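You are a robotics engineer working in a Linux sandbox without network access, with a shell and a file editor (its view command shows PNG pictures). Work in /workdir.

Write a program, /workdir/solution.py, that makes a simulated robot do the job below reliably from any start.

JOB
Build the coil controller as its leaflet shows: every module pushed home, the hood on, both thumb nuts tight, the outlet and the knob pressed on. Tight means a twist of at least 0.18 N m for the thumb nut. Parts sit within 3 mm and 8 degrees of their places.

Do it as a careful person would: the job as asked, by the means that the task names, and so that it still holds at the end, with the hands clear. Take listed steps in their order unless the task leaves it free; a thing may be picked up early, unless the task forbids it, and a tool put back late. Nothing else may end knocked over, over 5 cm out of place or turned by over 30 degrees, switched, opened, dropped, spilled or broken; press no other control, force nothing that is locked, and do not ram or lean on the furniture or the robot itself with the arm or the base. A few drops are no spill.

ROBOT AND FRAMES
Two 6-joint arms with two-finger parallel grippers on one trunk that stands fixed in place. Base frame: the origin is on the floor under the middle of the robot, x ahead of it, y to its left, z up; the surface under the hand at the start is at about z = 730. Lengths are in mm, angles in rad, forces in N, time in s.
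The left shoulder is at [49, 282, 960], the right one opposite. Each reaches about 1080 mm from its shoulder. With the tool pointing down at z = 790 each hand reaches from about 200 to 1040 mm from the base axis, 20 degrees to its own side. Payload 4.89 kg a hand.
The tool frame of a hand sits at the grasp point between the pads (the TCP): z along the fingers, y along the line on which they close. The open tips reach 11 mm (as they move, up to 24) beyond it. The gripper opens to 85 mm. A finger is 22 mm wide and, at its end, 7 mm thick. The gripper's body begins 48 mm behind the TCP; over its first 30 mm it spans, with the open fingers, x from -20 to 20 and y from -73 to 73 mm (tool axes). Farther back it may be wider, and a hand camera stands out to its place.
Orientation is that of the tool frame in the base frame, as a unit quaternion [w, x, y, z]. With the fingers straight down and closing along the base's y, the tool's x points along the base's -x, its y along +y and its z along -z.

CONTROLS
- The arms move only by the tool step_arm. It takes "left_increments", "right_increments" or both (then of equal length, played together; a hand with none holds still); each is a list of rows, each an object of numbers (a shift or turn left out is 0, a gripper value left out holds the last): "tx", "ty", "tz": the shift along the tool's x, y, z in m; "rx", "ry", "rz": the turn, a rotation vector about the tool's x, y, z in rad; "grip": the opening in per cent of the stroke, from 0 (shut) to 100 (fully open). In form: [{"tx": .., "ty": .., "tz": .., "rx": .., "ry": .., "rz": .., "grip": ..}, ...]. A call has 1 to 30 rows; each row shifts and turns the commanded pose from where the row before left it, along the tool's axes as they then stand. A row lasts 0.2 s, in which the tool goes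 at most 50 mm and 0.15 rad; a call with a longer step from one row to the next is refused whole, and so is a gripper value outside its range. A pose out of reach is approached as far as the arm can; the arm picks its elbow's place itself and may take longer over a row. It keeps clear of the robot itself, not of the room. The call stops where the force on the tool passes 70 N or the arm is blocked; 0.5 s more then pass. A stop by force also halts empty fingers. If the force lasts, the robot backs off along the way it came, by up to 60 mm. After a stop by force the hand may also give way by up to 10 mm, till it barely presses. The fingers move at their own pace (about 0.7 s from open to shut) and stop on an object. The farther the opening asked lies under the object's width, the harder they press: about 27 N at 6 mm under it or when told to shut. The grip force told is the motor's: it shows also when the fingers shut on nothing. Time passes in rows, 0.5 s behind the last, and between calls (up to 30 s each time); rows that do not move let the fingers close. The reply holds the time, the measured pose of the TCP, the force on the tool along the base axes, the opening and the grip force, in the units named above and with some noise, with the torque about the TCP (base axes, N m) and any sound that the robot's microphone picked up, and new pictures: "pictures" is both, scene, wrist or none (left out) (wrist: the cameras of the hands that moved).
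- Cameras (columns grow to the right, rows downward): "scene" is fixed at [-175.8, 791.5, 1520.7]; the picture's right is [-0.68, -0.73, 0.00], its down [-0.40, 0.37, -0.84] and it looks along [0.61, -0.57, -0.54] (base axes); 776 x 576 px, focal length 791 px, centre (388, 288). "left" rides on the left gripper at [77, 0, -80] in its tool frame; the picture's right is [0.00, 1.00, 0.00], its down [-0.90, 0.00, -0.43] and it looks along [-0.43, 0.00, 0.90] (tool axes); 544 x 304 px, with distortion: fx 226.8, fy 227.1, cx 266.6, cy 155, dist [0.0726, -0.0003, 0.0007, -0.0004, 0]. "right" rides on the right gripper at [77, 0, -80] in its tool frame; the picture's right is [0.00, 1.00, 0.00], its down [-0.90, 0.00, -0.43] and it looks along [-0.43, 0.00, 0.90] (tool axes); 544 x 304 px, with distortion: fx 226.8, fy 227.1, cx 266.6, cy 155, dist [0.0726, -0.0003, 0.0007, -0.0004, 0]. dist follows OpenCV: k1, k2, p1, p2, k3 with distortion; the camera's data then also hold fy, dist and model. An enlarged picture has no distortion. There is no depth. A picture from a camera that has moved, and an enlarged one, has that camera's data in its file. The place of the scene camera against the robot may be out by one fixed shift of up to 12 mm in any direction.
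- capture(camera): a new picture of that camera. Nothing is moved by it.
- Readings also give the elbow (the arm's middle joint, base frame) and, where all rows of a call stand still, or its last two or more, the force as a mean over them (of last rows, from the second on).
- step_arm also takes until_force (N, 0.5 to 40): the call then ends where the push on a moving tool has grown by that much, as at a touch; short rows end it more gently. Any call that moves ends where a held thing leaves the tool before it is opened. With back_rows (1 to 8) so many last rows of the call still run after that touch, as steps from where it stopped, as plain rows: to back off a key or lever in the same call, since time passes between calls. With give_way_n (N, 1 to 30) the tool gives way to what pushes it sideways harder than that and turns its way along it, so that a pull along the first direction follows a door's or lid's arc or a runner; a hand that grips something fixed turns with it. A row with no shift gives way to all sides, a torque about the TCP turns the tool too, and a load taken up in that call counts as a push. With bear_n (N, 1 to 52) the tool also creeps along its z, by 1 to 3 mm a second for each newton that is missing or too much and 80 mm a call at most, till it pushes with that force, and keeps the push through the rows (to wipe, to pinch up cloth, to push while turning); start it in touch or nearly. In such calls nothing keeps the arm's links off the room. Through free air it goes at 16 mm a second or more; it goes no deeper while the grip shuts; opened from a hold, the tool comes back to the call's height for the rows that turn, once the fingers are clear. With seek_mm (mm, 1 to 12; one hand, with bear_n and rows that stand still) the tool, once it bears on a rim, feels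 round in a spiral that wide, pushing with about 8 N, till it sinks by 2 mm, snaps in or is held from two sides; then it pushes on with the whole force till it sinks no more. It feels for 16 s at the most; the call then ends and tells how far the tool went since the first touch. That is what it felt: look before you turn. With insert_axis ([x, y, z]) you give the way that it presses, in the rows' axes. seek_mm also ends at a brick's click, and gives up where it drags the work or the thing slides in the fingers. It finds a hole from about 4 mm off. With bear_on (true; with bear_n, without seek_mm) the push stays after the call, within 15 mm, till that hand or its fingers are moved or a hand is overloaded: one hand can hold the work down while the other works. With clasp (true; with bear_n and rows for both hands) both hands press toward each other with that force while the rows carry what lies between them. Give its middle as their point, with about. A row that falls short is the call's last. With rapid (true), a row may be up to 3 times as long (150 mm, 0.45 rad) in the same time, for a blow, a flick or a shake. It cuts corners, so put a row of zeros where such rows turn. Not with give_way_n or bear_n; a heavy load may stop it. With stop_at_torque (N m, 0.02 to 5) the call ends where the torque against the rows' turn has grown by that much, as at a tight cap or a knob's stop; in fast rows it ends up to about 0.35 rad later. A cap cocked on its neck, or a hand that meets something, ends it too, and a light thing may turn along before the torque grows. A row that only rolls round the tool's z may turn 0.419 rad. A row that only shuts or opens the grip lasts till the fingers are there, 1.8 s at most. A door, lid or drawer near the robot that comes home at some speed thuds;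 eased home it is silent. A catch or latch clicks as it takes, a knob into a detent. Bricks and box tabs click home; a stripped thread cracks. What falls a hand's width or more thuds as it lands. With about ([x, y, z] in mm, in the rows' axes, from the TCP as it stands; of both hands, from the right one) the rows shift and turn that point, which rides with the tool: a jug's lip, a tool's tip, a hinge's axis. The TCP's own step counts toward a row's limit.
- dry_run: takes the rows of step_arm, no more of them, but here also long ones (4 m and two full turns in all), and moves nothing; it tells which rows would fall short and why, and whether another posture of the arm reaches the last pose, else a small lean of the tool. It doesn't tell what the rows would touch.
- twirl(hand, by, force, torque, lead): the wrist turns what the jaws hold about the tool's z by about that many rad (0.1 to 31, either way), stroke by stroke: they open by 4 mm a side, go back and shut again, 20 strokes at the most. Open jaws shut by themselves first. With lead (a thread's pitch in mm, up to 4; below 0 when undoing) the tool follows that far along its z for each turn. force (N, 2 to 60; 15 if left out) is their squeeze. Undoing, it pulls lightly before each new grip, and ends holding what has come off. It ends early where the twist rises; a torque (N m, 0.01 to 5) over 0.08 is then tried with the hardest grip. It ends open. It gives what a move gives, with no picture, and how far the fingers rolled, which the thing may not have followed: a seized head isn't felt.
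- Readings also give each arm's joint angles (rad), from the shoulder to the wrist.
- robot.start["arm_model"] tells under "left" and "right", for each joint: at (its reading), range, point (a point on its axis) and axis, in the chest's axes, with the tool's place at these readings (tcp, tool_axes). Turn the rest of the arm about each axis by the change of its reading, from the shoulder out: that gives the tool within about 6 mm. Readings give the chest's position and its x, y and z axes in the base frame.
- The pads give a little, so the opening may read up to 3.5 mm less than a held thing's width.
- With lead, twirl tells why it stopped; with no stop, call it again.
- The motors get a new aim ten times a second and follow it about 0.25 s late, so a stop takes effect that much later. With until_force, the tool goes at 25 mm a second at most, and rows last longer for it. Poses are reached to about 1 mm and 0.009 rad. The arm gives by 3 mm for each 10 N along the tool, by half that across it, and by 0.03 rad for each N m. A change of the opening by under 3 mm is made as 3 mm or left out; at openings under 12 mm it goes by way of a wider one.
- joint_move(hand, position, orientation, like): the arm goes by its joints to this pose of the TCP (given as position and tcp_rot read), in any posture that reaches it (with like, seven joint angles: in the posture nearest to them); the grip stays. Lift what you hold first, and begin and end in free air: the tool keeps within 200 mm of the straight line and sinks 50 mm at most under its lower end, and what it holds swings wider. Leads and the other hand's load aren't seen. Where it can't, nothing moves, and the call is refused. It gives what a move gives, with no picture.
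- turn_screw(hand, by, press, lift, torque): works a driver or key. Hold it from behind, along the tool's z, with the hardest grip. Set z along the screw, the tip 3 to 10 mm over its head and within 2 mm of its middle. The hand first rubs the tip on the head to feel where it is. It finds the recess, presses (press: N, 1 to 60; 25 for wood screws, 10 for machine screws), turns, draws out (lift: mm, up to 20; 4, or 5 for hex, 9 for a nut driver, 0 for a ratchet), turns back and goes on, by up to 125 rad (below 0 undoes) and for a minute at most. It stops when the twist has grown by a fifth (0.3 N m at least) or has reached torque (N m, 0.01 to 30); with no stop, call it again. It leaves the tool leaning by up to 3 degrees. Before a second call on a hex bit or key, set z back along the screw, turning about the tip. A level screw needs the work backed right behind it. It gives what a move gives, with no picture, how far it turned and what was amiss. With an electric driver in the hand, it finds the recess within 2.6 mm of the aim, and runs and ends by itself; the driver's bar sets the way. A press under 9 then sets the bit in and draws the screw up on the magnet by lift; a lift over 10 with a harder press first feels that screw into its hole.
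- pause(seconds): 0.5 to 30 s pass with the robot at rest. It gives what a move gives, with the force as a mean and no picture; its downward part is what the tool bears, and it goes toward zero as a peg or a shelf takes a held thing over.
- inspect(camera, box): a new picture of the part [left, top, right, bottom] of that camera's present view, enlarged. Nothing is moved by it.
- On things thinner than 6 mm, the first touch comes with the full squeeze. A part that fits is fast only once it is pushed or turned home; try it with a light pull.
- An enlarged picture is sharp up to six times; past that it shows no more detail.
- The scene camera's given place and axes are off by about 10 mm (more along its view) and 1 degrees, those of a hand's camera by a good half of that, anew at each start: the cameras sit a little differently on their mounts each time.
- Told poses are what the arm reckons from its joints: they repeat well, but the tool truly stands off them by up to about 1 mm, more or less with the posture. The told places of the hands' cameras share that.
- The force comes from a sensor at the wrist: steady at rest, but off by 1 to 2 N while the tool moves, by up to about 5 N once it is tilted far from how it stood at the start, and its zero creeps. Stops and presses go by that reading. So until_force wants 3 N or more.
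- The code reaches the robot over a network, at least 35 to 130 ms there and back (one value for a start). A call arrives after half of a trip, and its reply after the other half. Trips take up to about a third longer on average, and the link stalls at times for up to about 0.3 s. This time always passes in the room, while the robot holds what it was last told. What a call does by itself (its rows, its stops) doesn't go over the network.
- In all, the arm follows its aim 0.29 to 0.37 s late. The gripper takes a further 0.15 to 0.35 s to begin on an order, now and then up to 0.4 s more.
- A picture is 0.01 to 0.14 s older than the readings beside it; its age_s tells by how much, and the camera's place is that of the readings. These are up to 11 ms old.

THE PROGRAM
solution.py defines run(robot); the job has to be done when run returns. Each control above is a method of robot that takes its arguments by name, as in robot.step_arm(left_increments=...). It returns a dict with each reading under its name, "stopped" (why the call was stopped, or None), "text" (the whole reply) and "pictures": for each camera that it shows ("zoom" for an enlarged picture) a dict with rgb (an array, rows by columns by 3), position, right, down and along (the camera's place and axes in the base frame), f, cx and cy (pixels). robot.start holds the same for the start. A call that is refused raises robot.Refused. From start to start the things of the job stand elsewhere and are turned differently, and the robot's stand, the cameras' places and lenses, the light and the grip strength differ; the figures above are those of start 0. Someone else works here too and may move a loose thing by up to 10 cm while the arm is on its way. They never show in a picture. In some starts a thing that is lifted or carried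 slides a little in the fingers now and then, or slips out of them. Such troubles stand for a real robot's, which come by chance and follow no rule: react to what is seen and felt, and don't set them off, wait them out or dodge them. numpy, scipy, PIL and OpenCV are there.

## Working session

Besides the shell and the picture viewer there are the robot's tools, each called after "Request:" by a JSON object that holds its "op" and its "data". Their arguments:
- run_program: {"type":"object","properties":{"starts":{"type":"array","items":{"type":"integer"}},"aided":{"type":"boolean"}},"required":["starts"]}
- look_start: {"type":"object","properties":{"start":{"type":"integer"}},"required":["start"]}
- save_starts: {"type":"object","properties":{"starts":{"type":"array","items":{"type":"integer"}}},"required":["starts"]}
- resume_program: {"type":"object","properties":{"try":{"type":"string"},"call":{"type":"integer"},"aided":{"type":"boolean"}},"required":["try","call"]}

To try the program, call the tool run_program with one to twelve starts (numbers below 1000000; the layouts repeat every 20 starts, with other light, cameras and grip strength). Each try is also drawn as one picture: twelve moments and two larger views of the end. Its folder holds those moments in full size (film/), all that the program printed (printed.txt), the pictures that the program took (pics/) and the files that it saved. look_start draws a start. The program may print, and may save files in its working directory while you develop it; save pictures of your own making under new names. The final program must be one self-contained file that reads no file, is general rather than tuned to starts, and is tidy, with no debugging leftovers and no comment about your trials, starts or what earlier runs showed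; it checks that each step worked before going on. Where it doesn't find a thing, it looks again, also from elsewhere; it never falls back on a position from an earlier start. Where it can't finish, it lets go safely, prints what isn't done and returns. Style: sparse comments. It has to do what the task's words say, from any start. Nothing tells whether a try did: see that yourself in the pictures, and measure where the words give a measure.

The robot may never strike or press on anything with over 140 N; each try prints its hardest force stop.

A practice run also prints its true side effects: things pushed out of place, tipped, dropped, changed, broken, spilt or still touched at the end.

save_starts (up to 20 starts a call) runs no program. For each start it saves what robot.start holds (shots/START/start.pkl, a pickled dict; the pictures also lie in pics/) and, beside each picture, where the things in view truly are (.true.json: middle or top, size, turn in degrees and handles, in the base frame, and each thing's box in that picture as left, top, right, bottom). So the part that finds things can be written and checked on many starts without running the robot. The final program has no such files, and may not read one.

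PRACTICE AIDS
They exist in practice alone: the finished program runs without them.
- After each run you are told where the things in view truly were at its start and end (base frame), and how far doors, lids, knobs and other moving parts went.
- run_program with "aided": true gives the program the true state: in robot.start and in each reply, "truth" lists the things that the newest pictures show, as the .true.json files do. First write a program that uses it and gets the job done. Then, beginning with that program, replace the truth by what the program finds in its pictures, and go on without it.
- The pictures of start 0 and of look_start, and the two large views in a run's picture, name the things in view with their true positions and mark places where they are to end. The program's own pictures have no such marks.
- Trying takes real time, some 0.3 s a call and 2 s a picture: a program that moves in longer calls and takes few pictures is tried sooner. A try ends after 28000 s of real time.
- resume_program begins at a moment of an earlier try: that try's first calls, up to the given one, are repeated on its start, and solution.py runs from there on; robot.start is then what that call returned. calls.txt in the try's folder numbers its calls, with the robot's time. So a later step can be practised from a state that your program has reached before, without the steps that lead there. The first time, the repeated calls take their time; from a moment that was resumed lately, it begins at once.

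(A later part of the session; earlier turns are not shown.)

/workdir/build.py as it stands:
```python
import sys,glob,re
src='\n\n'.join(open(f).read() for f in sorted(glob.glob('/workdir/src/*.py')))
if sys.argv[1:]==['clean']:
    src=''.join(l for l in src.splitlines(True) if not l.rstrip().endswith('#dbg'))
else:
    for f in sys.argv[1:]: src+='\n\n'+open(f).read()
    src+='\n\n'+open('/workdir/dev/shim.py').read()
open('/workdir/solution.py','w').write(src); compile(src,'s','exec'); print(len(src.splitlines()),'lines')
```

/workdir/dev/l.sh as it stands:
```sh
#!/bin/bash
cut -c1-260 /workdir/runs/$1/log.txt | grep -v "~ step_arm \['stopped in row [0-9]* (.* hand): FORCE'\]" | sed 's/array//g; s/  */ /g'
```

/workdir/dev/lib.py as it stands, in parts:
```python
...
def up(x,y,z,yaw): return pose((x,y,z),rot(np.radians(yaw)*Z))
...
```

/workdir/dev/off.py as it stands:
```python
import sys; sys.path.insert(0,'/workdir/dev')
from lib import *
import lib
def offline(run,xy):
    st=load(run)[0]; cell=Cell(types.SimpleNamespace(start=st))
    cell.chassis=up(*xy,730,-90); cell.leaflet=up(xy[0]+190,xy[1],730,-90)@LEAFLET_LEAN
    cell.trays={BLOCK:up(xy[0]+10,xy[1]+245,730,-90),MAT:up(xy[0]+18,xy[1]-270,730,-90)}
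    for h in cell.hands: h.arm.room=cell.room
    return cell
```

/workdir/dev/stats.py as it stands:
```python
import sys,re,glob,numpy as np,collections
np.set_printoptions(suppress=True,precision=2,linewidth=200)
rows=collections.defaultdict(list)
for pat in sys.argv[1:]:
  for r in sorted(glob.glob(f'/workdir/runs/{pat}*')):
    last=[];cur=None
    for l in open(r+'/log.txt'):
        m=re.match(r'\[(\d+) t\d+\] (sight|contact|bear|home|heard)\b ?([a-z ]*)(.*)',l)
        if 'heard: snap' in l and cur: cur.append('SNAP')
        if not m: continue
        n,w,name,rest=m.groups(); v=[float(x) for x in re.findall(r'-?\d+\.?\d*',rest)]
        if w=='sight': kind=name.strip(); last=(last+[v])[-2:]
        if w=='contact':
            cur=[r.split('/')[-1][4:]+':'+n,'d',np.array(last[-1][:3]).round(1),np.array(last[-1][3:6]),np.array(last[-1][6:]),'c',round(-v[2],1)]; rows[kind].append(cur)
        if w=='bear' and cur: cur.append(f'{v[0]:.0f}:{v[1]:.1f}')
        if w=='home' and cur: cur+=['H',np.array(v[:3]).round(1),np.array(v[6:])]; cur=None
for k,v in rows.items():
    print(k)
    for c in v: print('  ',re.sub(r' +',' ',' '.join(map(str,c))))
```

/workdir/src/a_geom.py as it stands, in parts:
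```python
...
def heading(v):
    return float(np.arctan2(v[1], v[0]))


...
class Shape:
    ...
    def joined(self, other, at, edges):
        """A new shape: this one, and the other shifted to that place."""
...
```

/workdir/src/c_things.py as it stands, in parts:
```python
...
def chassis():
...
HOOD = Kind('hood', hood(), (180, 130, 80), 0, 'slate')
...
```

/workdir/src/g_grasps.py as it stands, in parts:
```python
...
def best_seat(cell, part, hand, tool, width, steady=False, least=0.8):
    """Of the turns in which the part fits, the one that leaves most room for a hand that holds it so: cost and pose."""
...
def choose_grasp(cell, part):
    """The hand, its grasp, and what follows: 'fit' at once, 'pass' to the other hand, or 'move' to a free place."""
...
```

```bash
cd /workdir && cat > /tmp/pl.py <<'E'
import sys; sys.path.insert(0,'/workdir/dev')
from off import *
cell=offline('016_start46',(658,30))
pos=[(728,255,746),(668,267,746),(608,325,746),(668,207,746),(608,225,746),(728,325,746),(668,335,746),(720,-270,739),(592,-185,734),(592,-231,734),(591,-279,743),(591,-327,734)]
for p,q in zip(cell.parts,pos): p.T=up(*q,-90)
for p in cell.parts:
    t=time.time(); h,g,then=choose_grasp(cell,p)
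    c,spin=best_seat(cell,p,h,g.tool,g.width)
    print(p.kind.name,h.name,then,'pick x',(p.T@g.tool)[:2,0].round(2),'seat x',(cell.chassis@spin@g.tool)[:2,0].round(2),'spin',round(heading(spin[:,0]),2),round(c,2),g.depth,round(time.time()-t,1))
    p.T=None; cell.assembly=cell.assembly.joined(p.kind.shape,p.seat,p.kind is HOOD)
E
timeout 300 python3 /tmp/pl.py; python3 dev/lint.py; python3 build.py
```

```text
relay left fit pick x [-0.  1.] seat x [-0.  1.] spin 0.0 0.0 16 0.2
heat sink left fit pick x [-0.  1.] seat x [-0.  1.] spin 0.0 0.0 16 0.3
power module left fit pick x [-0.  1.] seat x [-0.  1.] spin 0.0 0.0 16 0.3
fuse left fit pick x [-0.  1.] seat x [-0.  1.] spin 0.0 0.0 12 0.3
probe module left fit pick x [-0.  1.] seat x [-0.  1.] spin 0.0 0.0 16 0.3
control card left fit pick x [-0.  1.] seat x [-0.  1.] spin 0.0 0.0 16 0.3
capacitor left fit pick x [-0.  1.] seat x [-0.  1.] spin 0.0 0.0 16 1.3
hood right fit pick x [-0. -1.] seat x [-0. -1.] spin 0.0 0.0 16 0.1
thumb nut right fit pick x [-0. -1.] seat x [-0. -1.] spin 0.0 0.0 10 0.3
thumb nut right fit pick x [-0. -1.] seat x [-0. -1.] spin 0.0 0.0 10 0.3
outlet right fit pick x [-0. -1.] seat x [-0. -1.] spin 0.0 0.0 10 0.2
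knob right fit pick x [-0. -1.] seat x [-0. -1.] spin 0.0 0.0 12 0.4
unused def run
undefined set()
1894 lines
```

Request:
{"op": "run_program", "data": {"starts": [52,53,54,55,56,57,60,61,62,63,65,78]}}

```text
start 52: the program ran to its end; ended at 1553 s after 628 calls; force stops 0; side effects: none; picture: runs/017_start52/film.png
truly, at the start (base frame, mm): controller hood middle [738.0, -279.0, 779.0], turned 174.0 degrees; power module middle [558.0, 325.0, 757.0], turned -90.0 degrees; heat sink middle [527.0, 159.0, 743.0], turned 170.0 degrees; relay middle [678.0, 255.0, 756.0], turned -90.0 degrees; capacitor middle [772.0, 355.0, 740.0], turned -160.0 degrees; control card middle [678.0, 325.0, 758.0], turned -90.0 degrees; probe module middle [516.0, 263.0, 737.0], turned -176.0 degrees; plug-in fuse middle [603.0, 386.0, 737.0], turned 81.0 degrees; thumb nut middle [535.0, -166.0, 743.0], turned 91.0 degrees; thumb nut middle [666.0, -122.0, 739.0], turned 140.0 degrees; coil outlet middle [537.0, -260.0, 745.0], turned -89.0 degrees; heat knob middle [537.0, -308.0, 744.0], turned -89.0 degrees; module block middle [618.0, 275.0, 738.0], turned -90.0 degrees; controller leaflet middle [880.0, 82.0, 863.0], turned -92.0 degrees; hood mat middle [621.0, -236.0, 734.0], turned -89.0 degrees; controller chassis middle [608.0, 30.0, 770.0], turned -90.0 degrees
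truly, at the end (base frame, mm): controller hood middle [609.0, 31.0, 779.0], turned -90.0 degrees; relay middle [641.0, -17.0, 762.0], turned -90.0 degrees; capacitor middle [578.0, 85.0, 763.0], turned 90.0 degrees; control card middle [578.0, 42.0, 764.0], turned -90.0 degrees; plug-in fuse middle [578.0, -26.0, 758.0], turned 46.0 degrees; thumb nut middle [614.0, -47.0, 808.0], turned 58.0 degrees; thumb nut middle [614.0, 107.0, 808.0], turned -124.0 degrees; coil outlet middle [571.0, 81.0, 801.0], turned -77.0 degrees; heat knob middle [569.0, -15.0, 809.0], turned -89.0 degrees; module block middle [618.0, 275.0, 738.0], turned -90.0 degrees; controller leaflet middle [880.0, 82.0, 863.0], turned -92.0 degrees; hood mat middle [621.0, -236.0, 734.0], turned -89.0 degrees; controller chassis middle [608.0, 30.0, 770.0], turned -90.0 degrees
Trying again: the thumb nut slipped out of the right hand.
The coil controller is built.

start 53: the program ran to its end; ended at 1349 s after 555 calls; force stops 0; side effects: none; picture: runs/017_start53/film.png
truly, at the start (base frame, mm): controller hood middle [709.0, -240.0, 779.0], turned -2.0 degrees; power module middle [608.0, 375.0, 757.0], turned -90.0 degrees; heat sink middle [668.0, 317.0, 757.0], turned -90.0 degrees; relay middle [761.0, 210.0, 742.0], turned -94.0 degrees; capacitor middle [668.0, 385.0, 756.0], turned -90.0 degrees; control card middle [728.0, 375.0, 758.0], turned -90.0 degrees; probe module middle [526.0, 258.0, 737.0], turned 8.0 degrees; plug-in fuse middle [668.0, 435.0, 737.0], turned 59.0 degrees; thumb nut middle [592.0, -117.0, 743.0], turned 89.0 degrees; thumb nut middle [591.0, -163.0, 743.0], turned 89.0 degrees; coil outlet middle [591.0, -211.0, 745.0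], turned -91.0 degrees; heat knob middle [590.0, -259.0, 744.0], turned -91.0 degrees; hood mat middle [676.0, -190.0, 734.0], turned -91.0 degrees; teal t-shirt middle [701.0, -481.0, 774.0], its own corners (two of the hem, then the upper outer ends) [[693.0, -388.0, 733.0], [720.0, -492.0, 732.0], [572.0, -401.0, 742.0], [760.0, -413.0, 731.0]], the middle of its top edge [669.0, -592.0, 734.0], 12% lying open; module block middle [668.0, 325.0, 738.0], turned -90.0 degrees; controller chassis middle [658.0, 80.0, 770.0], turned -90.0 degrees
truly, at the end (base frame, mm): controller hood middle [658.0, 80.0, 779.0], turned -90.0 degrees; power module middle [690.0, 122.0, 763.0], turned -90.0 degrees; heat sink middle [691.0, 72.0, 764.0], turned -90.0 degrees; relay middle [691.0, 34.0, 762.0], turned -90.0 degrees; capacitor middle [627.0, 134.0, 763.0], turned -90.0 degrees; control card middle [628.0, 92.0, 764.0], turned -90.0 degrees; probe module middle [628.0, 52.0, 761.0], turned -89.0 degrees; plug-in fuse middle [628.0, 24.0, 758.0], turned -13.0 degrees; thumb nut middle [663.0, 157.0, 808.0], turned 55.0 degrees; thumb nut middle [664.0, 3.0, 808.0], turned 59.0 degrees; coil outlet middle [620.0, 130.0, 801.0], turned -89.0 degrees; heat knob middle [618.0, 34.0, 809.0], turned -90.0 degrees; hood mat middle [676.0, -190.0, 734.0], turned -91.0 degrees; teal t-shirt middle [701.0, -481.0, 774.0], its own corners (two of the hem, then the upper outer ends) [[693.0, -388.0, 733.0], [720.0, -492.0, 732.0], [572.0, -401.0, 742.0], [760.0, -413.0, 731.0]], the middle of its top edge [669.0, -592.0, 734.0], 12% lying open; module block middle [668.0, 325.0, 738.0], turned -90.0 degrees; controller chassis middle [658.0, 80.0, 770.0], turned -90.0 degrees
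The coil controller is built.

start 54: the program ran to its end; ended at 1349 s after 553 calls; force stops 0; side effects: none; picture: runs/017_start54/film.png
truly, at the start (base frame, mm): controller hood middle [696.0, -289.0, 778.0], turned 89.0 degrees; power module middle [558.0, 225.0, 757.0], turned -90.0 degrees; heat sink middle [618.0, 167.0, 757.0], turned -90.0 degrees; relay middle [654.0, 333.0, 742.0], turned -176.0 degrees; capacitor middle [618.0, 235.0, 756.0], turned -90.0 degrees; control card middle [717.0, 120.0, 744.0], turned 125.0 degrees; probe module middle [512.0, 195.0, 737.0], turned -42.0 degrees; plug-in fuse middle [505.0, 21.0, 738.0], turned -114.0 degrees; thumb nut middle [535.0, -250.0, 743.0], turned 90.0 degrees; thumb nut middle [534.0, -296.0, 743.0], turned 90.0 degrees; coil outlet middle [534.0, -344.0, 745.0], turned -90.0 degrees; heat knob middle [533.0, -392.0, 744.0], turned -90.0 degrees; module block middle [618.0, 175.0, 738.0], turned -90.0 degrees; hood mat middle [619.0, -322.0, 734.0], turned -90.0 degrees; controller chassis middle [608.0, -70.0, 770.0], turned -90.0 degrees
truly, at the end (base frame, mm): controller hood middle [609.0, -71.0, 779.0], turned -90.0 degrees; power module middle [641.0, -29.0, 763.0], turned -90.0 degrees; heat sink middle [641.0, -78.0, 764.0], turned -91.0 degrees; relay middle [641.0, -117.0, 762.0], turned -90.0 degrees; capacitor middle [578.0, -16.0, 762.0], turned -90.0 degrees; control card middle [578.0, -58.0, 764.0], turned 89.0 degrees; probe module middle [578.0, -99.0, 761.0], turned -92.0 degrees; plug-in fuse middle [578.0, -126.0, 759.0], turned -74.0 degrees; thumb nut middle [614.0, 7.0, 808.0], turned 61.0 degrees; thumb nut middle [614.0,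 -147.0, 808.0], turned 62.0 degrees; coil outlet middle [571.0, -21.0, 801.0], turned -91.0 degrees; heat knob middle [568.0, -117.0, 809.0], turned -90.0 degrees; module block middle [618.0, 175.0, 738.0], turned -90.0 degrees; hood mat middle [619.0, -322.0, 734.0], turned -90.0 degrees; controller chassis middle [608.0, -70.0, 770.0], turned -90.0 degrees
The coil controller is built.

start 55: the program ran to its end; ended at 1336 s after 551 calls; force stops 0; side effects: none; picture: runs/017_start55/film.png
truly, at the start (base frame, mm): controller hood middle [730.0, -362.0, 776.0], turned 20.0 degrees; power module middle [608.0, 275.0, 757.0], turned -90.0 degrees; heat sink middle [668.0, 217.0, 757.0], turned -90.0 degrees; relay middle [728.0, 205.0, 756.0], turned -90.0 degrees; capacitor middle [668.0, 285.0, 756.0], turned -90.0 degrees; control card middle [728.0, 275.0, 758.0], turned -90.0 degrees; probe module middle [447.0, 173.0, 737.0], turned 158.0 degrees; plug-in fuse middle [731.0, 116.0, 737.0], turned -145.0 degrees; thumb nut middle [597.0, -188.0, 743.0], turned 85.0 degrees; thumb nut middle [592.0, -234.0, 743.0], turned 85.0 degrees; coil outlet middle [588.0, -282.0, 745.0], turned -95.0 degrees; heat knob middle [583.0, -330.0, 744.0], turned -95.0 degrees; module block middle [668.0, 225.0, 738.0], turned -90.0 degrees; teal t-shirt middle [701.0, -582.0, 774.0], its own corners (two of the hem, then the upper outer ends) [[693.0, -488.0, 733.0], [720.0, -592.0, 732.0], [572.0, -501.0, 742.0], [760.0, -513.0, 731.0]], the middle of its top edge [669.0, -692.0, 734.0], 12% lying open; hood mat middle [675.0, -268.0, 734.0], turned -95.0 degrees; controller chassis middle [658.0, -20.0, 770.0], turned -90.0 degrees
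truly, at the end (base frame, mm): controller hood middle [658.0, -20.0, 779.0], turned -90.0 degrees; power module middle [691.0, 22.0, 763.0], turned -90.0 degrees; heat sink middle [691.0, -28.0, 764.0], turned -90.0 degrees; relay middle [691.0, -67.0, 763.0], turned -90.0 degrees; capacitor middle [628.0, 34.0, 763.0], turned -90.0 degrees; control card middle [628.0, -8.0, 764.0], turned -89.0 degrees; plug-in fuse middle [628.0, -76.0, 758.0], turned -21.0 degrees; thumb nut middle [664.0, 57.0, 808.0], turned 53.0 degrees; thumb nut middle [664.0, -97.0, 808.0], turned 52.0 degrees; coil outlet middle [620.0, 30.0, 801.0], turned -95.0 degrees; heat knob middle [619.0, -66.0, 809.0], turned -95.0 degrees; module block middle [666.0, 231.0, 738.0], turned -89.0 degrees; teal t-shirt middle [701.0, -582.0, 774.0], its own corners (two of the hem, then the upper outer ends) [[693.0, -488.0, 733.0], [720.0, -592.0, 732.0], [572.0, -501.0, 742.0], [760.0, -513.0, 731.0]], the middle of its top edge [669.0, -692.0, 734.0], 12% lying open; hood mat middle [675.0, -268.0, 734.0], turned -95.0 degrees; controller chassis middle [658.0, -20.0, 770.0], turned -90.0 degrees; controller leaflet middle [931.0, -1.0, 863.0], turned -90.0 degrees
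Trying again: the control card is no longer where it was.
Trying again: the capacitor is no longer where it was.
The coil controller is built.

start 56: the program ran to its end; ended at 1293 s after 540 calls; force stops 0; side effects: none; picture: runs/017_start56/film.png
truly, at the start (base frame, mm): controller hood middle [713.0, -257.0, 779.0], turned 100.0 degrees; power module middle [751.0, 231.0, 757.0], turned 14.0 degrees; heat sink middle [785.0, 99.0, 743.0], turned 20.0 degrees; relay middle [728.0, 305.0, 756.0], turned -90.0 degrees; capacitor middle [514.0, 331.0, 740.0], turned 63.0 degrees; control card middle [728.0, 375.0, 758.0], turned -90.0 degrees; probe module middle [552.0, 214.0, 737.0], turned 88.0 degrees; plug-in fuse middle [668.0, 257.0, 752.0], turned -90.0 degrees; thumb nut middle [601.0, -95.0, 743.0], turned 87.0 degrees; thumb nut middle [599.0, -141.0, 743.0], turned 87.0 degrees; coil outlet middle [597.0, -189.0, 745.0], turned -93.0 degrees; heat knob middle [595.0, -237.0, 744.0], turned -93.0 degrees; hood mat middle [683.0, -171.0, 734.0], turned -93.0 degrees; module block middle [668.0, 325.0, 738.0], turned -90.0 degrees; controller chassis middle [658.0, 80.0, 770.0], turned -90.0 degrees; teal t-shirt middle [701.0, -482.0, 774.0], its own corners (two of the hem, then the upper outer ends) [[693.0, -388.0, 733.0], [720.0, -492.0, 732.0], [572.0, -401.0, 742.0], [760.0, -413.0, 731.0]], the middle of its top edge [669.0, -592.0, 734.0], 12% lying open
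truly, at the end (base frame, mm): controller hood middle [658.0, 81.0, 779.0], turned -90.0 degrees; power module middle [691.0, 123.0, 763.0], turned -90.0 degrees; relay middle [691.0, 34.0, 762.0], turned -90.0 degrees; capacitor middle [627.0, 135.0, 763.0], turned -90.0 degrees; control card middle [628.0, 93.0, 764.0], turned -90.0 degrees; probe module middle [628.0, 52.0, 761.0], turned -91.0 degrees; plug-in fuse middle [628.0, 25.0, 759.0], turned -90.0 degrees; thumb nut middle [663.0, 158.0, 808.0], turned 85.0 degrees; thumb nut middle [664.0, 4.0, 808.0], turned 74.0 degrees; coil outlet middle [620.0, 131.0, 801.0], turned -92.0 degrees; heat knob middle [619.0, 35.0, 809.0], turned -92.0 degrees; hood mat middle [683.0, -171.0, 734.0], turned -93.0 degrees; module block middle [668.0, 325.0, 738.0], turned -90.0 degrees; controller chassis middle [658.0, 81.0, 770.0], turned -90.0 degrees; teal t-shirt middle [701.0, -482.0, 774.0], its own corners (two of the hem, then the upper outer ends) [[693.0, -388.0, 733.0], [720.0, -492.0, 732.0], [572.0, -401.0, 742.0], [760.0, -413.0, 731.0]], the middle of its top edge [669.0, -592.0, 734.0], 12% lying open; controller leaflet middle [930.0, 56.0, 863.0], turned -88.0 degrees
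Trying again: the hood slipped out of the right hand.
The coil controller is built.

start 57: the program ran to its end; ended at 1424 s after 597 calls; force stops 0; side effects: none; picture: runs/017_start57/film.png
truly, at the start (base frame, mm): controller hood middle [721.0, -108.0, 778.0], turned 180.0 degrees; power module middle [608.0, 375.0, 757.0], turned -90.0 degrees; heat sink middle [668.0, 317.0, 757.0], turned -90.0 degrees; relay middle [781.0, 178.0, 742.0], turned -8.0 degrees; capacitor middle [612.0, 215.0, 740.0], turned -149.0 degrees; control card middle [728.0, 375.0, 758.0], turned -90.0 degrees; probe module middle [782.0, 255.0, 737.0], turned 160.0 degrees; plug-in fuse middle [564.0, 356.0, 737.0], turned -116.0 degrees; thumb nut middle [583.0, -103.0, 743.0], turned 90.0 degrees; thumb nut middle [583.0, -149.0, 743.0], turned 90.0 degrees; coil outlet middle [583.0, -197.0, 745.0], turned -90.0 degrees; heat knob middle [583.0, -245.0, 744.0], turned -90.0 degrees; hood mat middle [668.0, -175.0, 734.0], turned -90.0 degrees; module block middle [668.0, 325.0, 738.0], turned -90.0 degrees; controller chassis middle [658.0, 80.0, 770.0], turned -90.0 degrees; teal t-shirt middle [701.0, -482.0, 774.0], its own corners (two of the hem, then the upper outer ends) [[693.0, -388.0, 733.0], [720.0, -492.0, 732.0], [572.0, -401.0, 742.0], [760.0, -413.0, 731.0]], the middle of its top edge [669.0, -592.0, 734.0], 12% lying open
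truly, at the end (base frame, mm): controller hood middle [658.0, 81.0, 779.0], turned -90.0 degrees; power module middle [691.0, 122.0, 763.0], turned -90.0 degrees; heat sink middle [691.0, 72.0, 764.0], turned -91.0 degrees; relay middle [691.0, 34.0, 763.0], turned -90.0 degrees; capacitor middle [628.0, 134.0, 763.0], turned -90.0 degrees; control card middle [628.0, 92.0, 764.0], turned -90.0 degrees; probe module middle [628.0, 52.0, 761.0], turned -92.0 degrees; plug-in fuse middle [628.0, 24.0, 758.0], turned -162.0 degrees; thumb nut middle [664.0, 157.0, 808.0], turned 61.0 degrees; thumb nut middle [664.0, 3.0, 808.0], turned 58.0 degrees; coil outlet middle [620.0, 130.0, 801.0], turned -90.0 degrees; heat knob middle [619.0, 34.0, 809.0], turned -89.0 degrees; hood mat middle [668.0, -175.0, 734.0], turned -90.0 degrees; module block middle [668.0, 331.0, 738.0], turned -92.0 degrees; controller chassis middle [658.0, 80.0, 770.0], turned -90.0 degrees; teal t-shirt middle [701.0, -482.0, 774.0], its own corners (two of the hem, then the upper outer ends) [[693.0, -388.0, 733.0], [720.0, -492.0, 732.0], [572.0, -401.0, 742.0], [760.0, -413.0, 731.0]], the middle of its top edge [669.0, -592.0, 734.0], 12% lying open
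Trying again: the left hand missed the fuse.
The coil controller is built.

start 60: the program ran to its end; ended at 1420 s after 585 calls; force stops 0; side effects: none; picture: runs/017_start60/film.png
truly, at the start (base frame, mm): controller hood middle [656.0, -237.0, 779.0], turned -86.0 degrees; power module middle [558.0, 325.0, 757.0], turned -90.0 degrees; heat sink middle [618.0, 267.0, 757.0], turned -90.0 degrees; relay middle [678.0, 255.0, 756.0], turned -90.0 degrees; capacitor middle [509.0, 199.0, 740.0], turned 72.0 degrees; control card middle [648.0, 364.0, 752.0], turned -19.0 degrees; probe module middle [736.0, 121.0, 737.0], turned -79.0 degrees; plug-in fuse middle [582.0, 164.0, 737.0], turned -37.0 degrees; thumb nut middle [560.0, -111.0, 739.0], turned -68.0 degrees; thumb nut middle [530.0, -220.0, 743.0], turned 94.0 degrees; coil outlet middle [533.0, -268.0, 745.0], turned -86.0 degrees; heat knob middle [537.0, -316.0, 744.0], turned -86.0 degrees; hood mat middle [616.0, -240.0, 734.0], turned -86.0 degrees; module block middle [618.0, 275.0, 738.0], turned -90.0 degrees; controller chassis middle [608.0, 30.0, 770.0], turned -90.0 degrees; teal t-shirt middle [651.0, -532.0, 774.0], its own corners (two of the hem, then the upper outer ends) [[643.0, -438.0, 733.0], [670.0, -542.0, 732.0], [522.0, -451.0, 742.0], [710.0, -463.0, 731.0]], the middle of its top edge [619.0, -642.0, 734.0], 12% lying open
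truly, at the end (base frame, mm): controller hood middle [608.0, 30.0, 779.0], turned -90.0 degrees; power module middle [641.0, 72.0, 763.0], turned -90.0 degrees; heat sink middle [641.0, 22.0, 764.0], turned -90.0 degrees; relay middle [641.0, -18.0, 762.0], turned -90.0 degrees; capacitor middle [578.0, 84.0, 763.0], turned 90.0 degrees; control card middle [578.0, 42.0, 764.0], turned -90.0 degrees; probe module middle [578.0, 1.0, 761.0], turned -93.0 degrees; plug-in fuse middle [578.0, -26.0, 759.0], turned 2.0 degrees; thumb nut middle [615.0, 107.0, 808.0], turned -97.0 degrees; thumb nut middle [614.0, -47.0, 808.0], turned 82.0 degrees; coil outlet middle [570.0, 80.0, 801.0], turned -86.0 degrees; heat knob middle [568.0, -16.0, 809.0], turned -88.0 degrees; hood mat middle [616.0, -240.0, 734.0], turned -86.0 degrees; module block middle [618.0, 276.0, 738.0], turned -90.0 degrees; controller chassis middle [608.0, 30.0, 770.0], turned -90.0 degrees; teal t-shirt middle [651.0, -532.0, 774.0], its own corners (two of the hem, then the upper outer ends) [[643.0, -438.0, 733.0], [670.0, -542.0, 732.0], [522.0, -451.0, 742.0], [710.0, -463.0, 731.0]], the middle of its top edge [619.0, -642.0, 734.0], 12% lying open
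The coil controller is built.

start 61: the program ran to its end; ended at 1471 s after 598 calls; force stops 0; side effects: none; picture: runs/017_start61/film.png
truly, at the start (base frame, mm): controller hood middle [723.0, -311.0, 777.0], turned -153.0 degrees; power module middle [558.0, 325.0, 757.0], turned -90.0 degrees; heat sink middle [755.0, 323.0, 743.0], turned 117.0 degrees; relay middle [475.0, 145.0, 742.0], turned -87.0 degrees; capacitor middle [618.0, 335.0, 756.0], turned -90.0 degrees; control card middle [718.0, 176.0, 742.0], turned -20.0 degrees; probe module middle [558.0, 225.0, 754.0], turned -90.0 degrees; plug-in fuse middle [632.0, 164.0, 737.0], turned -39.0 degrees; thumb nut middle [536.0, -187.0, 743.0], turned 97.0 degrees; thumb nut middle [541.0, -233.0, 743.0], turned 97.0 degrees; coil outlet middle [547.0, -281.0, 745.0], turned -83.0 degrees; heat knob middle [553.0, -328.0, 744.0], turned -83.0 degrees; hood mat middle [629.0, -248.0, 734.0], turned -83.0 degrees; module block middle [618.0, 275.0, 738.0], turned -90.0 degrees; controller chassis middle [608.0, 30.0, 770.0], turned -90.0 degrees; teal t-shirt middle [651.0, -532.0, 774.0], its own corners (two of the hem, then the upper outer ends) [[643.0, -438.0, 733.0], [670.0, -542.0, 732.0], [522.0, -451.0, 742.0], [710.0, -463.0, 731.0]], the middle of its top edge [619.0, -642.0, 734.0], 12% lying open
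truly, at the end (base frame, mm): controller hood middle [607.0, 31.0, 779.0], turned -90.0 degrees; power module middle [641.0, 72.0, 763.0], turned -90.0 degrees; heat sink middle [641.0, 22.0, 764.0], turned 91.0 degrees; relay middle [641.0, -16.0, 762.0], turned -90.0 degrees; capacitor middle [578.0, 84.0, 762.0], turned -90.0 degrees; control card middle [578.0, 43.0, 764.0], turned -90.0 degrees; probe module middle [578.0, 1.0, 761.0], turned -90.0 degrees; plug-in fuse middle [578.0, -25.0, 759.0], turned -95.0 degrees; thumb nut middle [614.0, -47.0, 808.0], turned 71.0 degrees; thumb nut middle [614.0, 107.0, 808.0], turned 69.0 degrees; coil outlet middle [569.0, 81.0, 801.0], turned -83.0 degrees; heat knob middle [567.0, -15.0, 809.0], turned -86.0 degrees; hood mat middle [629.0, -248.0, 734.0], turned -83.0 degrees; module block middle [618.0, 275.0, 738.0], turned -90.0 degrees; controller chassis middle [608.0, 31.0, 770.0], turned -90.0 degrees; teal t-shirt middle [651.0, -532.0, 774.0], its own corners (two of the hem, then the upper outer ends) [[643.0, -438.0, 733.0], [670.0, -542.0, 732.0], [522.0, -451.0, 742.0], [710.0, -463.0, 731.0]], the middle of its top edge [619.0, -642.0, 734.0], 12% lying open
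Trying again: the fuse is no longer where it was.
The coil controller is built.

start 62: the program ran to its end; ended at 1288 s after 552 calls; force stops 0; side effects: none; picture: runs/017_start62/film.png
truly, at the start (base frame, mm): controller hood middle [772.0, -276.0, 777.0], turned 2.0 degrees; power module middle [677.0, 212.0, 746.0], turned -12.0 degrees; heat sink middle [668.0, 317.0, 757.0], turned -90.0 degrees; relay middle [728.0, 305.0, 756.0], turned -90.0 degrees; capacitor middle [471.0, 241.0, 740.0], turned 50.0 degrees; control card middle [728.0, 375.0, 758.0], turned -90.0 degrees; probe module middle [608.0, 275.0, 754.0], turned -90.0 degrees; plug-in fuse middle [603.0, 436.0, 737.0], turned -41.0 degrees; thumb nut middle [605.0, -126.0, 743.0], turned 89.0 degrees; thumb nut middle [605.0, -172.0, 743.0], turned 89.0 degrees; coil outlet middle [604.0, -220.0, 745.0], turned -91.0 degrees; heat knob middle [604.0, -268.0, 744.0], turned -91.0 degrees; module block middle [668.0, 325.0, 738.0], turned -90.0 degrees; hood mat middle [689.0, -199.0, 734.0], turned -91.0 degrees; controller chassis middle [658.0, 80.0, 770.0], turned -90.0 degrees; controller leaflet middle [923.0, 80.0, 863.0], turned -90.0 degrees
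truly, at the end (base frame, mm): controller hood middle [659.0, 79.0, 779.0], turned -90.0 degrees; power module middle [692.0, 122.0, 763.0], turned -90.0 degrees; heat sink middle [692.0, 72.0, 764.0], turned -91.0 degrees; relay middle [691.0, 33.0, 763.0], turned -90.0 degrees; control card middle [629.0, 92.0, 764.0], turned -90.0 degrees; probe module middle [629.0, 51.0, 761.0], turned -90.0 degrees; plug-in fuse middle [628.0, 24.0, 758.0], turned 25.0 degrees; thumb nut middle [664.0, 3.0, 808.0], turned 59.0 degrees; thumb nut middle [665.0, 157.0, 808.0], turned 84.0 degrees; coil outlet middle [622.0, 130.0, 801.0], turned -90.0 degrees; heat knob middle [619.0, 34.0, 809.0], turned -91.0 degrees; module block middle [668.0, 323.0, 738.0], turned -89.0 degrees; hood mat middle [690.0, -199.0, 734.0], turned -91.0 degrees; controller chassis middle [659.0, 80.0, 770.0], turned -90.0 degrees; controller leaflet middle [923.0, 80.0, 863.0], turned -90.0 degrees; teal t-shirt middle [701.0, -482.0, 774.0], its own corners (two of the hem, then the upper outer ends) [[693.0, -388.0, 733.0], [720.0, -492.0, 732.0], [572.0, -401.0, 742.0], [760.0, -413.0, 731.0]], the middle of its top edge [669.0, -592.0, 734.0], 12% lying open
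The coil controller is built.

start 63: the program ran to its end; ended at 1740 s after 724 calls; force stops 0; side effects: none; picture: runs/017_start63/film.png
truly, at the start (base frame, mm): controller hood middle [732.0, -211.0, 779.0], turned -80.0 degrees; power module middle [608.0, 375.0, 757.0], turned -90.0 degrees; heat sink middle [668.0, 317.0, 757.0], turned -90.0 degrees; relay middle [728.0, 305.0, 756.0], turned -90.0 degrees; capacitor middle [768.0, 353.0, 740.0], turned -180.0 degrees; control card middle [728.0, 375.0, 758.0], turned -90.0 degrees; probe module middle [484.0, 239.0, 737.0], turned -156.0 degrees; plug-in fuse middle [600.0, 217.0, 737.0], turned 171.0 degrees; thumb nut middle [585.0, -94.0, 743.0], turned 95.0 degrees; thumb nut middle [589.0, -140.0, 743.0], turned 95.0 degrees; coil outlet middle [593.0, -188.0, 745.0], turned -85.0 degrees; heat knob middle [597.0, -236.0, 744.0], turned -85.0 degrees; module block middle [668.0, 325.0, 738.0], turned -90.0 degrees; hood mat middle [676.0, -159.0, 734.0], turned -85.0 degrees; controller chassis middle [658.0, 80.0, 770.0], turned -90.0 degrees; teal t-shirt middle [701.0, -482.0, 774.0], its own corners (two of the hem, then the upper outer ends) [[693.0, -388.0, 733.0], [720.0, -492.0, 732.0], [572.0, -401.0, 742.0], [760.0, -413.0, 731.0]], the middle of its top edge [669.0, -592.0, 734.0], 12% lying open
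truly, at the end (base frame, mm): controller hood middle [659.0, 81.0, 779.0], turned -90.0 degrees; power module middle [692.0, 123.0, 763.0], turned -90.0 degrees; heat sink middle [692.0, 73.0, 764.0], turned -90.0 degrees; relay middle [692.0, 34.0, 763.0], turned -90.0 degrees; capacitor middle [629.0, 135.0, 762.0], turned -90.0 degrees; control card middle [629.0, 93.0, 764.0], turned 90.0 degrees; probe module middle [629.0, 52.0, 760.0], turned -92.0 degrees; plug-in fuse middle [629.0, 25.0, 759.0], turned -87.0 degrees; thumb nut middle [665.0, 158.0, 808.0], turned -89.0 degrees; thumb nut middle [665.0, 4.0, 808.0], turned 72.0 degrees; coil outlet middle [621.0, 131.0, 801.0], turned -84.0 degrees; heat knob middle [619.0, 35.0, 809.0], turned -85.0 degrees; module block middle [669.0, 325.0, 738.0], turned -90.0 degrees; hood mat middle [676.0, -159.0, 734.0], turned -85.0 degrees; controller chassis middle [659.0, 81.0, 770.0], turned -90.0 degrees; teal t-shirt middle [701.0, -482.0, 774.0], its own corners (two of the hem, then the upper outer ends) [[693.0, -388.0, 733.0], [720.0, -492.0, 732.0], [572.0, -401.0, 742.0], [760.0, -413.0, 731.0]], the middle of its top edge [669.0, -592.0, 734.0], 12% lying open
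Trying again: the fuse is no longer where it was.
Trying again: the fuse slipped out of the right hand.
Trying again: the control card slipped out of the left hand.
Trying again: the capacitor is no longer where it was.
Trying again: the thumb nut slipped out of the right hand.
Trying again: the thumb nut does not tighten.
The coil controller is built.

start 65: the program ran to its end; ended at 1377 s after 561 calls; force stops 0; side effects: none; picture: runs/017_start65/film.png
truly, at the start (base frame, mm): controller hood middle [766.0, -270.0, 779.0], turned 108.0 degrees; power module middle [609.0, 306.0, 746.0], turned -107.0 degrees; heat sink middle [718.0, 267.0, 757.0], turned -90.0 degrees; relay middle [851.0, 207.0, 742.0], turned -98.0 degrees; capacitor middle [529.0, 240.0, 740.0], turned 93.0 degrees; control card middle [778.0, 325.0, 758.0], turned -90.0 degrees; probe module middle [658.0, 225.0, 754.0], turned -90.0 degrees; plug-in fuse middle [718.0, 207.0, 752.0], turned -90.0 degrees; thumb nut middle [734.0, -117.0, 739.0], turned -138.0 degrees; thumb nut middle [642.0, -203.0, 743.0], turned 89.0 degrees; coil outlet middle [641.0, -251.0, 745.0], turned -91.0 degrees; heat knob middle [639.0, -299.0, 744.0], turned -91.0 degrees; module block middle [718.0, 275.0, 738.0], turned -90.0 degrees; hood mat middle [726.0, -231.0, 734.0], turned -91.0 degrees; controller chassis middle [708.0, 30.0, 770.0], turned -90.0 degrees
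truly, at the end (base frame, mm): controller hood middle [709.0, 30.0, 779.0], turned -90.0 degrees; power module middle [741.0, 73.0, 763.0], turned -90.0 degrees; heat sink middle [741.0, 23.0, 764.0], turned -90.0 degrees; relay middle [741.0, -16.0, 763.0], turned -90.0 degrees; capacitor middle [678.0, 84.0, 763.0], turned -90.0 degrees; control card middle [678.0, 42.0, 764.0], turned -90.0 degrees; probe module middle [678.0, 1.0, 760.0], turned -89.0 degrees; plug-in fuse middle [678.0, -26.0, 759.0], turned -90.0 degrees; thumb nut middle [714.0, 107.0, 808.0], turned -169.0 degrees; thumb nut middle [714.0, -47.0, 808.0], turned 58.0 degrees; coil outlet middle [670.0, 80.0, 801.0], turned -90.0 degrees; heat knob middle [669.0, -16.0, 809.0], turned -90.0 degrees; module block middle [718.0, 275.0, 738.0], turned -90.0 degrees; hood mat middle [726.0, -231.0, 734.0], turned -91.0 degrees; controller chassis middle [708.0, 30.0, 770.0], turned -90.0 degrees
The coil controller is built.

start 78: the program ran to its end; ended at 1791 s after 689 calls; force stops 0; side effects: none; picture: runs/017_start78/film.png
truly, at the start (base frame, mm): controller hood middle [686.0, -303.0, 778.0], turned 176.0 degrees; power module middle [558.0, 325.0, 757.0], turned -90.0 degrees; heat sink middle [618.0, 267.0, 757.0], turned -90.0 degrees; relay middle [678.0, 255.0, 756.0], turned -90.0 degrees; capacitor middle [618.0, 335.0, 756.0], turned -90.0 degrees; control card middle [678.0, 325.0, 758.0], turned -90.0 degrees; probe module middle [487.0, 234.0, 737.0], turned 143.0 degrees; plug-in fuse middle [618.0, 207.0, 752.0], turned -90.0 degrees; thumb nut middle [537.0, -163.0, 743.0], turned 87.0 degrees; thumb nut middle [534.0, -209.0, 743.0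], turned 87.0 degrees; coil outlet middle [532.0, -256.0, 745.0], turned -93.0 degrees; heat knob middle [529.0, -304.0, 744.0], turned -93.0 degrees; hood mat middle [618.0, -239.0, 734.0], turned -93.0 degrees; module block middle [618.0, 275.0, 738.0], turned -90.0 degrees; controller chassis middle [608.0, 30.0, 770.0], turned -90.0 degrees; controller leaflet middle [871.0, 66.0, 863.0], turned -90.0 degrees
truly, at the end (base frame, mm): controller hood middle [609.0, 31.0, 779.0], turned -91.0 degrees; power module middle [642.0, 72.0, 763.0], turned -91.0 degrees; heat sink middle [642.0, 22.0, 764.0], turned -91.0 degrees; relay middle [641.0, -17.0, 762.0], turned -91.0 degrees; capacitor middle [580.0, 85.0, 763.0], turned 89.0 degrees; control card middle [579.0, 43.0, 764.0], turned -91.0 degrees; probe module middle [578.0, 2.0, 760.0], turned -92.0 degrees; plug-in fuse middle [578.0, -25.0, 759.0], turned -91.0 degrees; thumb nut middle [616.0, 107.0, 808.0], turned 58.0 degrees; thumb nut middle [614.0, -47.0, 808.0], turned 56.0 degrees; coil outlet middle [572.0, 81.0, 801.0], turned -98.0 degrees; heat knob middle [569.0, -15.0, 809.0], turned -93.0 degrees; hood mat middle [618.0, -239.0, 734.0], turned -93.0 degrees; module block middle [618.0, 275.0, 738.0], turned -90.0 degrees; controller chassis middle [609.0, 30.0, 770.0], turned -91.0 degrees; controller leaflet middle [871.0, 66.0, 863.0], turned -90.0 degrees
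Trying again: the power module slipped out of the left hand.
Trying again: the probe module is no longer where it was.
Trying again: the control card slipped out of the left hand.
Trying again: the capacitor slipped out of the left hand.
Trying again: the capacitor slipped out of the right hand.
Trying again: the capacitor is no longer where it was.
The coil controller is built.
```

```bash
cd /workdir; python3 dev/stats.py 017 | awk '/^[a-z]/{k=$0;next} {n[k]++; if(/SNAP/) s[k]++} END{for(k in n) print k, n[k], s[k]+0}'; grep -h "twist test" runs/017*/log.txt | sed 's/  */ /g' | cut -c1-140; echo; bash dev/l.sh 017_start63 | awk '/thumb nut slipped/{f=1} f' | head -60 | cut -c1-200
```

```text
probe module 12 12
power module 12 12
capacitor 12 12
relay 12 12
control card 12 12
thumb nut 24 0
knob 12 12
outlet 12 12
hood 12 0
heat sink 12 12
fuse 12 12
[526 t1233] twist test True [-0. 0. 0.1 -0. -0. 0.02] 24.3 [-0.02, -0.1, -0.03]
[561 t1448] twist test True [0. 0. 0. 0. 0. 0.01] 23.9 [-0.04, -0.08, -0.08]
[451 t1026] twist test True [ 0. 0. 0. -0. 0. 0.04] 23.9 [0.04, -0.01, -0.19]
[486 t1242] twist test True [-0.08 -0.06 -0. -0. 0. 0.04] 23.9 [-0.04, 0.09, -0.23]
[448 t1033] twist test True [ 0. 0. 0. -0. 0. 0.04] 24.0 [-0.24, 0.19, -0.18]
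[481 t1236] twist test True [0.01 0.1 0. 0. 0. 0.03] 24.0 [-0.15, 0.18, -0.19]
[448 t1024] twist test True [0. 0. 0. 0. 0. 0.01] 24.0 [-0.06, 0.05, -0.09]
[480 t1226] twist test True [ 0. 0. 0. -0. -0. 0.01] 24.0 [-0.12, -0.01, -0.04]
[438 t982] twist test True [ 0. 0. 0. 0. -0. 0.03] 24.1 [0.13, 0.0, -0.23]
[473 t1190] twist test True [0. 0. 0. 0. 0. 0.03] 24.1 [0.16, 0.11, -0.27]
[493 t1111] twist test True [-0.08 -0.06 0. -0. 0. 0.03] 23.9 [0.04, 0.02, -0.15]
[528 t1319] twist test True [-0.08 -0.06 -0. -0. -0. 0.03] 23.9 [-0.07, -0.03, -0.19]
[480 t1098] twist test True [ 0.19 0.06 -0. 0. -0. 0.03] 24.0 [0.06, -0.18, -0.17]
[516 t1308] twist test True [ 0.1 0.03 -0. 0. 0. 0.03] 24.0 [-0.02, -0.21, -0.13]
[493 t1153] twist test True [-0. 0. 0.1 0. 0. 0.02] 24.0 [0.18, 0.0, -0.13]
[528 t1356] twist test True [ 0.11 -0.09 0. -0. 0. 0.05] 24.0 [-0.02, 0.0, -0.12]
[445 t979] twist test True [ 0.13 -0.07 -0. -0. -0. 0.02] 24.1 [-0.01, 0.0, -0.29]
[480 t1180] twist test True [ 0.09 -0.18 0.1 -0. -0. 0.01] 25.2 [0.12, 0.05, -0.08]
[617 t1420] twist test True [ 0.09 0.11 -0. 0. -0. 0.01] 25.9 [0.13, -0.07, -0.21]
[652 t1626] twist test True [ 0.01 -0.1 0. -0. 0. 0.03] 24.0 [0.14, -0.12, -0.26]
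[456 t1050] twist test True [-0. -0. 0.2 -0. -0. 0.01] 23.9 [-0.01, 0.12, -0.15]
[491 t1268] twist test True [ 0. 0. 0. -0. -0. 0.02] 23.9 [-0.01, 0.15, -0.14]
[582 t1477] twist test True [ 0.06 -0.08 0. -0. 0. 0.04] 24.0 [0.01, 0.01, -0.11]
[617 t1681] twist test True [ 0.08 0.06 -0. 0. -0. 0.03] 24.0 [0.0, -0.03, -0.16]

[537 t1074] TROUBLE the thumb nut slipped out of the right hand
[543 t1086] examine thumb nut [591.66 -93.79 750.23 1.14 1.26 1.3 ] [0.79 0.72] 1.0 0.99
[543 t1086] grasp thumb nut right move 8.43 [ 0. 15.61 9. 1.21 1.21 -1.21] 35.0
[546 t1103] pick thumb nut 0.8 0.71 0.99
[548 t1108] took 24.0 [ 0.45 -0.75 0.1 0. 0.01 -0. ]
[562 t1134] examine thumb nut [ 451.59 -101.65 741.81 0.98 1.38 1.13] [0.82 0.75] 0.99 1.0
[562 t1134] grasp thumb nut right pass 10.7 [-3.72 16.6 -3.21 0.82 1.02 -1.17] 35.0
[566 t1148] pick thumb nut 0.21 0.81 0.88
[568 t1152] took 24.0 [-0.15 -0.83 -0.32 -0. -0. 0. ]
[575 t1167] sight thumb nut [-0.65 -0.24 0.9 -0.01 0.01 -0.02] [0.8 0.83]
[578 t1174] taken over 24.4 6.5 [ 0.16 0.15 -0.44 -0. 0. 0. ] [-0.6, 0.4, -1.5]
[587 t1191] anchor [-0.2 -0.33 -0. -0. -0. -0. ] [([-0.08, -0.31, 0.13]), ([0.09, 0.24, 0.39])] [0.42 0.58] 0.74
[587 t1191] sight thumb nut [-0.13 0.73 1.41 0.01 -0.03 -0. ] [0.73 0.69]
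[591 t1194] anchor [ 0.43 0.42 0. -0. 0. 0.01] [([ 0.12, -0.09, 0.06]), ([ 0.15, -0.08, 0.11])] [0.63 0.67] 0.78
[591 t1194] sight thumb nut [ 0.17 -0.8 -0.3 -0.03 0. 0. ] [0.79 0.67]
[595 t1201] contact [ 0.58 0. -6.22 -0. 0. 0. ]
[596 t1204] bear 5 6.23 [-1.4 0.4 5.7]
[597 t1268] ~ twirl ['fingers rolled: 16.93', 'strokes: 6']
[597 t1268] twirl 4.83 37.2 None
[598 t1332] ~ twirl ['fingers rolled: 15.708', 'strokes: 6']
[598 t1332] twirl 3.23 36.0 None
[599 t1348] ~ twirl ['fingers rolled: 0.0', 'strokes: 0', 'stopped: the grip shut on nothing']
[599 t1348] twirl 6.23 0.0 the grip shut on nothing
[602 t1352] TROUBLE the thumb nut does not tighten
[609 t1365] examine thumb nut [665.1 157.53 799.36 0. -0.01 -0. ] [0.89 0.81] 0.84 1.0
[609 t1365] grasp thumb nut left fit 0.49 [ 0. 0. 29.61 0. 3.14 -0. ] 35.0
[611 t1372] pick thumb nut 0.74 0.83 0.97
[613 t1376] took 25.6 [-0.35 -0.01 0.39 -0. -0. 0. ]
[614 t1379] bear 5 0.86 [-3.9 -2.3 5. ]
[615 t1416] ~ twirl ['fingers rolled: 5.463', 'strokes: 4', 'stopped: the twist at the wrist rose to the torque asked for']
[615 t1416] twirl 0.56 38.9 the twist at the wrist rose to the torque asked for
[617 t1420] ~ step_arm ['stopped in row 3 (left hand): the torque grew by the amount asked; the commanded pose is now the measured one']
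[617 t1420] twist test True [ 0.09 0.11 -0. 0. -0. 0.01] 25.9 [0.13, -0.07, -0.21]
[622 t1426] anchor [-1.24 0.66 -0. -0. -0. -0. ] [([-0. , 0.08, 0.01]), ([ 0. , -0.18, -0.21])] [0.74 0.53] 0.74
[622 t1426] home thumb nut [ 0.05 -0.27 0.26 0.01 0. 0. ] [0.82 0.8 ]
[622 t1426] FITTED thumb nut
[624 t1428] grasp thumb nut right fit 0.74 [ 0. 0. 31.61 3.14 -0. 0. ] 35.0
[628 t1437] pick thumb nut 0.25 0.73 0.84
[630 t1441] took 25.9 [-0.12 -0.07 0.55 0. -0. 0. ]
[637 t1450] anchor [-0.39 -0.03 -0. -0. 0. -0. ] [([ 0.1 , -0.07, -0.01]), ([-0.05, -0.39, 0.37])] [0.62 0.52] 0.72
[637 t1450] sight thumb nut [ 0. 0.1 -0.53 0. -0. 0. ] [0.75 0.63]
[641 t1454] anchor [-0.04 -0.55 0. 0. -0. 0. ] [([-0.35, -0.02, 0.03]), ([-0.6 , -0.64, -0.01])] [0.59 0.62] 0.7
[641 t1454] sight thumb nut [-0.13 0.02 0.1 0.03 0.01 -0. ] [0.79 0.6 ]
[646 t1462] contact [ -0.53 0.12 -11.07 -0. -0. 0. ]
[647 t1465] bear 5 6.17 [-1.9 -2.1 4.8]
[648 t1531] ~ twirl ['fingers rolled: 19.548', 'strokes: 7']
[648 t1531] twirl 3.87 39.1 None
[649 t1596] ~ twirl ['fingers rolled: 15.708', 'strokes: 6']
[649 t1596] twirl 1.57 36.4 None
[650 t1623] ~ twirl ['fingers rolled: 2.461', 'strokes: 3', 'stopped: the twist at the wrist rose to the torque asked for']
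[650 t1623] twirl 1.37 36.4 the twist at the wrist rose to the torque asked for
[652 t1626] ~ step_arm ['stopped in row 3 (right hand): the torque grew by the amount asked; the commanded pose is now the measured one']
[652 t1626] twist test True [ 0.01 -0.1 0. -0. 0. 0.03] 24.0 [0.14, -0.12, -0.26]
[657 t1631] anchor [ 0.05 0.26 0. 0. -0. -0. ] [([ 0. , -0.01, 0.01]), ([ 0. , -0.12, 0.14])] [0.72 0.65] 0.77
[657 t1631] home thumb nut [ 0.61 -0.38 -0.08 0.01 -0.02 0. ] [0.76 0.73]
[657 t1631] FITTED thumb nut
[659 t1633] grasp outlet right fit 0.75 [ 0. 0. 26.66 3.14 -0. 0. ] 34.0
[663 t1645] pick outlet 0.33 0.8 0.9
[665 t1650] took 24.8 [ 0.56 0.53 0.38 -0. 0. -0. ]
[672 t1660] anchor [ 0.01 0.03 -0. 0. -0. 0. ] [([ 0.29, -0.01, -0.2 ]), ([-0.01, 0.18, -0.2 ])] [0.68 0.72] 0.68
```

```bash
cd /workdir && bash dev/l.sh 017_start56 | awk '/FITTED capacitor/{f=1} f' | head -22 | cut -c1-200; echo; bash dev/l.sh 017_start57 | awk '/FITTED power/{f=1} f' | head -16 | cut -c1-200
```

```text
[362 t701] FITTED capacitor
[364 t704] grasp hood right fit 0.03 [ 0. 4. 86.8 3.14 -0. 0. ] 44.0
[367 t712] pick hood 0.48 0.75 0.76
[369 t717] took 36.0 [-0.85 0.1 -1.14 0. -0. -0. ]
[371 t719] ~ step_arm ['stopped in row 1 (right hand): the held thing left the tool; the commanded pose is now the measured one']
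[371 t719] TROUBLE the hood slipped out of the right hand
[377 t725] tray 0.8 0.8 [ 682.46 -171.23 729.97 -0. -0. 1.52]
[381 t731] examine hood [ 710.66 -257.67 738.25 0. 0.01 1.75] [0.67 0.73] 0.84 1.0
[381 t731] grasp hood right fit 0.03 [ 0. 4. 86.8 3.14 -0. 0. ] 44.0
[383 t738] pick hood 0.21 0.74 0.76
[385 t742] took 36.0 [-0.01 -0.39 0.57 0. -0. 0. ]
[392 t755] anchor [-0.55 -0.33 -0. -0. 0. 0. ] [([0., 0., 0.]), ([ 0.12, -0.1 , -0.18])] [0. 0.5] 0.5
[392 t755] sight hood [ 0.44 -0.33 -0.67 -0. 0.01 0. ] [0.52 0.7 ]
[396 t758] anchor [ 0.08 0.33 -0. -0. -0. -0. ] [([0., 0., 0.]), ([ 0.1 , -0.07, -0.13])] [0. 0.55] 0.55
[396 t758] sight hood [-0.03 -0.07 -0.04 -0. -0. 0. ] [0.53 0.68]
[402 t774] contact [ 0.68 -0.08 0.05 0. 0. -0. ]
[403 t776] bear 14 -0.35 [-3.2 -3.5 11.9]
[408 t781] anchor [ 0.54 0.25 -0. 0. -0. -0. ] [([-0.47, 0.06, 0. ]), ([ 0.04, 0. , -0.03])] [0.47 0.8 ] 0.74
[408 t781] home hood [ 0.07 0.25 -0.33 -0. -0. 0. ] [0.67 0.57]
[408 t781] FITTED hood
[410 t784] grasp thumb nut right fit 2.6 [ 0. 0. 31.61 3.04 -0.81 0. ] 35.0
[414 t793] pick thumb nut 0.3 0.74 0.86

[215 t443] FITTED power module
[217 t445] grasp fuse left move 12.69 [-7.86 19. 25.02 1.29 0.96 -0.68] 24.0
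[221 t459] pick fuse 0.45 0.71 0.98
[225 t467] TROUBLE the left hand missed the fuse
[232 t480] tray 0.92 0.92 [669.04 324.53 729.97 -0. -0. 1.57]
[234 t482] not there fuse [561.63 351.51 730. ] 0.3
[236 t484] sightings fuse [([514., 427., 736.])]
[241 t491] examine fuse [507.18 436.08 737.07 1.45 0.67 0.38] [0.8 0.73] 1.0 0.99
[241 t491] grasp fuse left pass 7.32 [-3.83 19.83 -1. 1.07 1.29 -1.07] 24.0
[245 t502] pick fuse 0.46 0.76 1.0
[247 t506] took 14.8 [-0.24 0.5 0.32 0. -0.01 0. ]
[253 t519] sight fuse [ 1.11 0.2 -1.27 0. -0.01 -0.01] [0.6 0.72]
[256 t525] taken over 14.8 8 [ 0.25 -0.15 0.07 -0. 0. 0. ] [-1.5, -0.3, 4.2]
[265 t543] anchor [ 0.66 -0.1 0. 0. -0. 0. ] [([-0.14, -0.07, 0.05]), ([0.59, 0.09, 0.44])] [0.69 0.75] 0.72
[265 t543] sight fuse [-0.82 -0.33 0.52 -0.01 0.02 0. ] [0.51 0.74]
[269 t546] anchor [ 0.22 0.5 0. -0. -0. -0. ] [([-0.45, -0.11, 0.09]), ([0.22, 0.03, 0.14])] [0.7 0.77] 0.75
```

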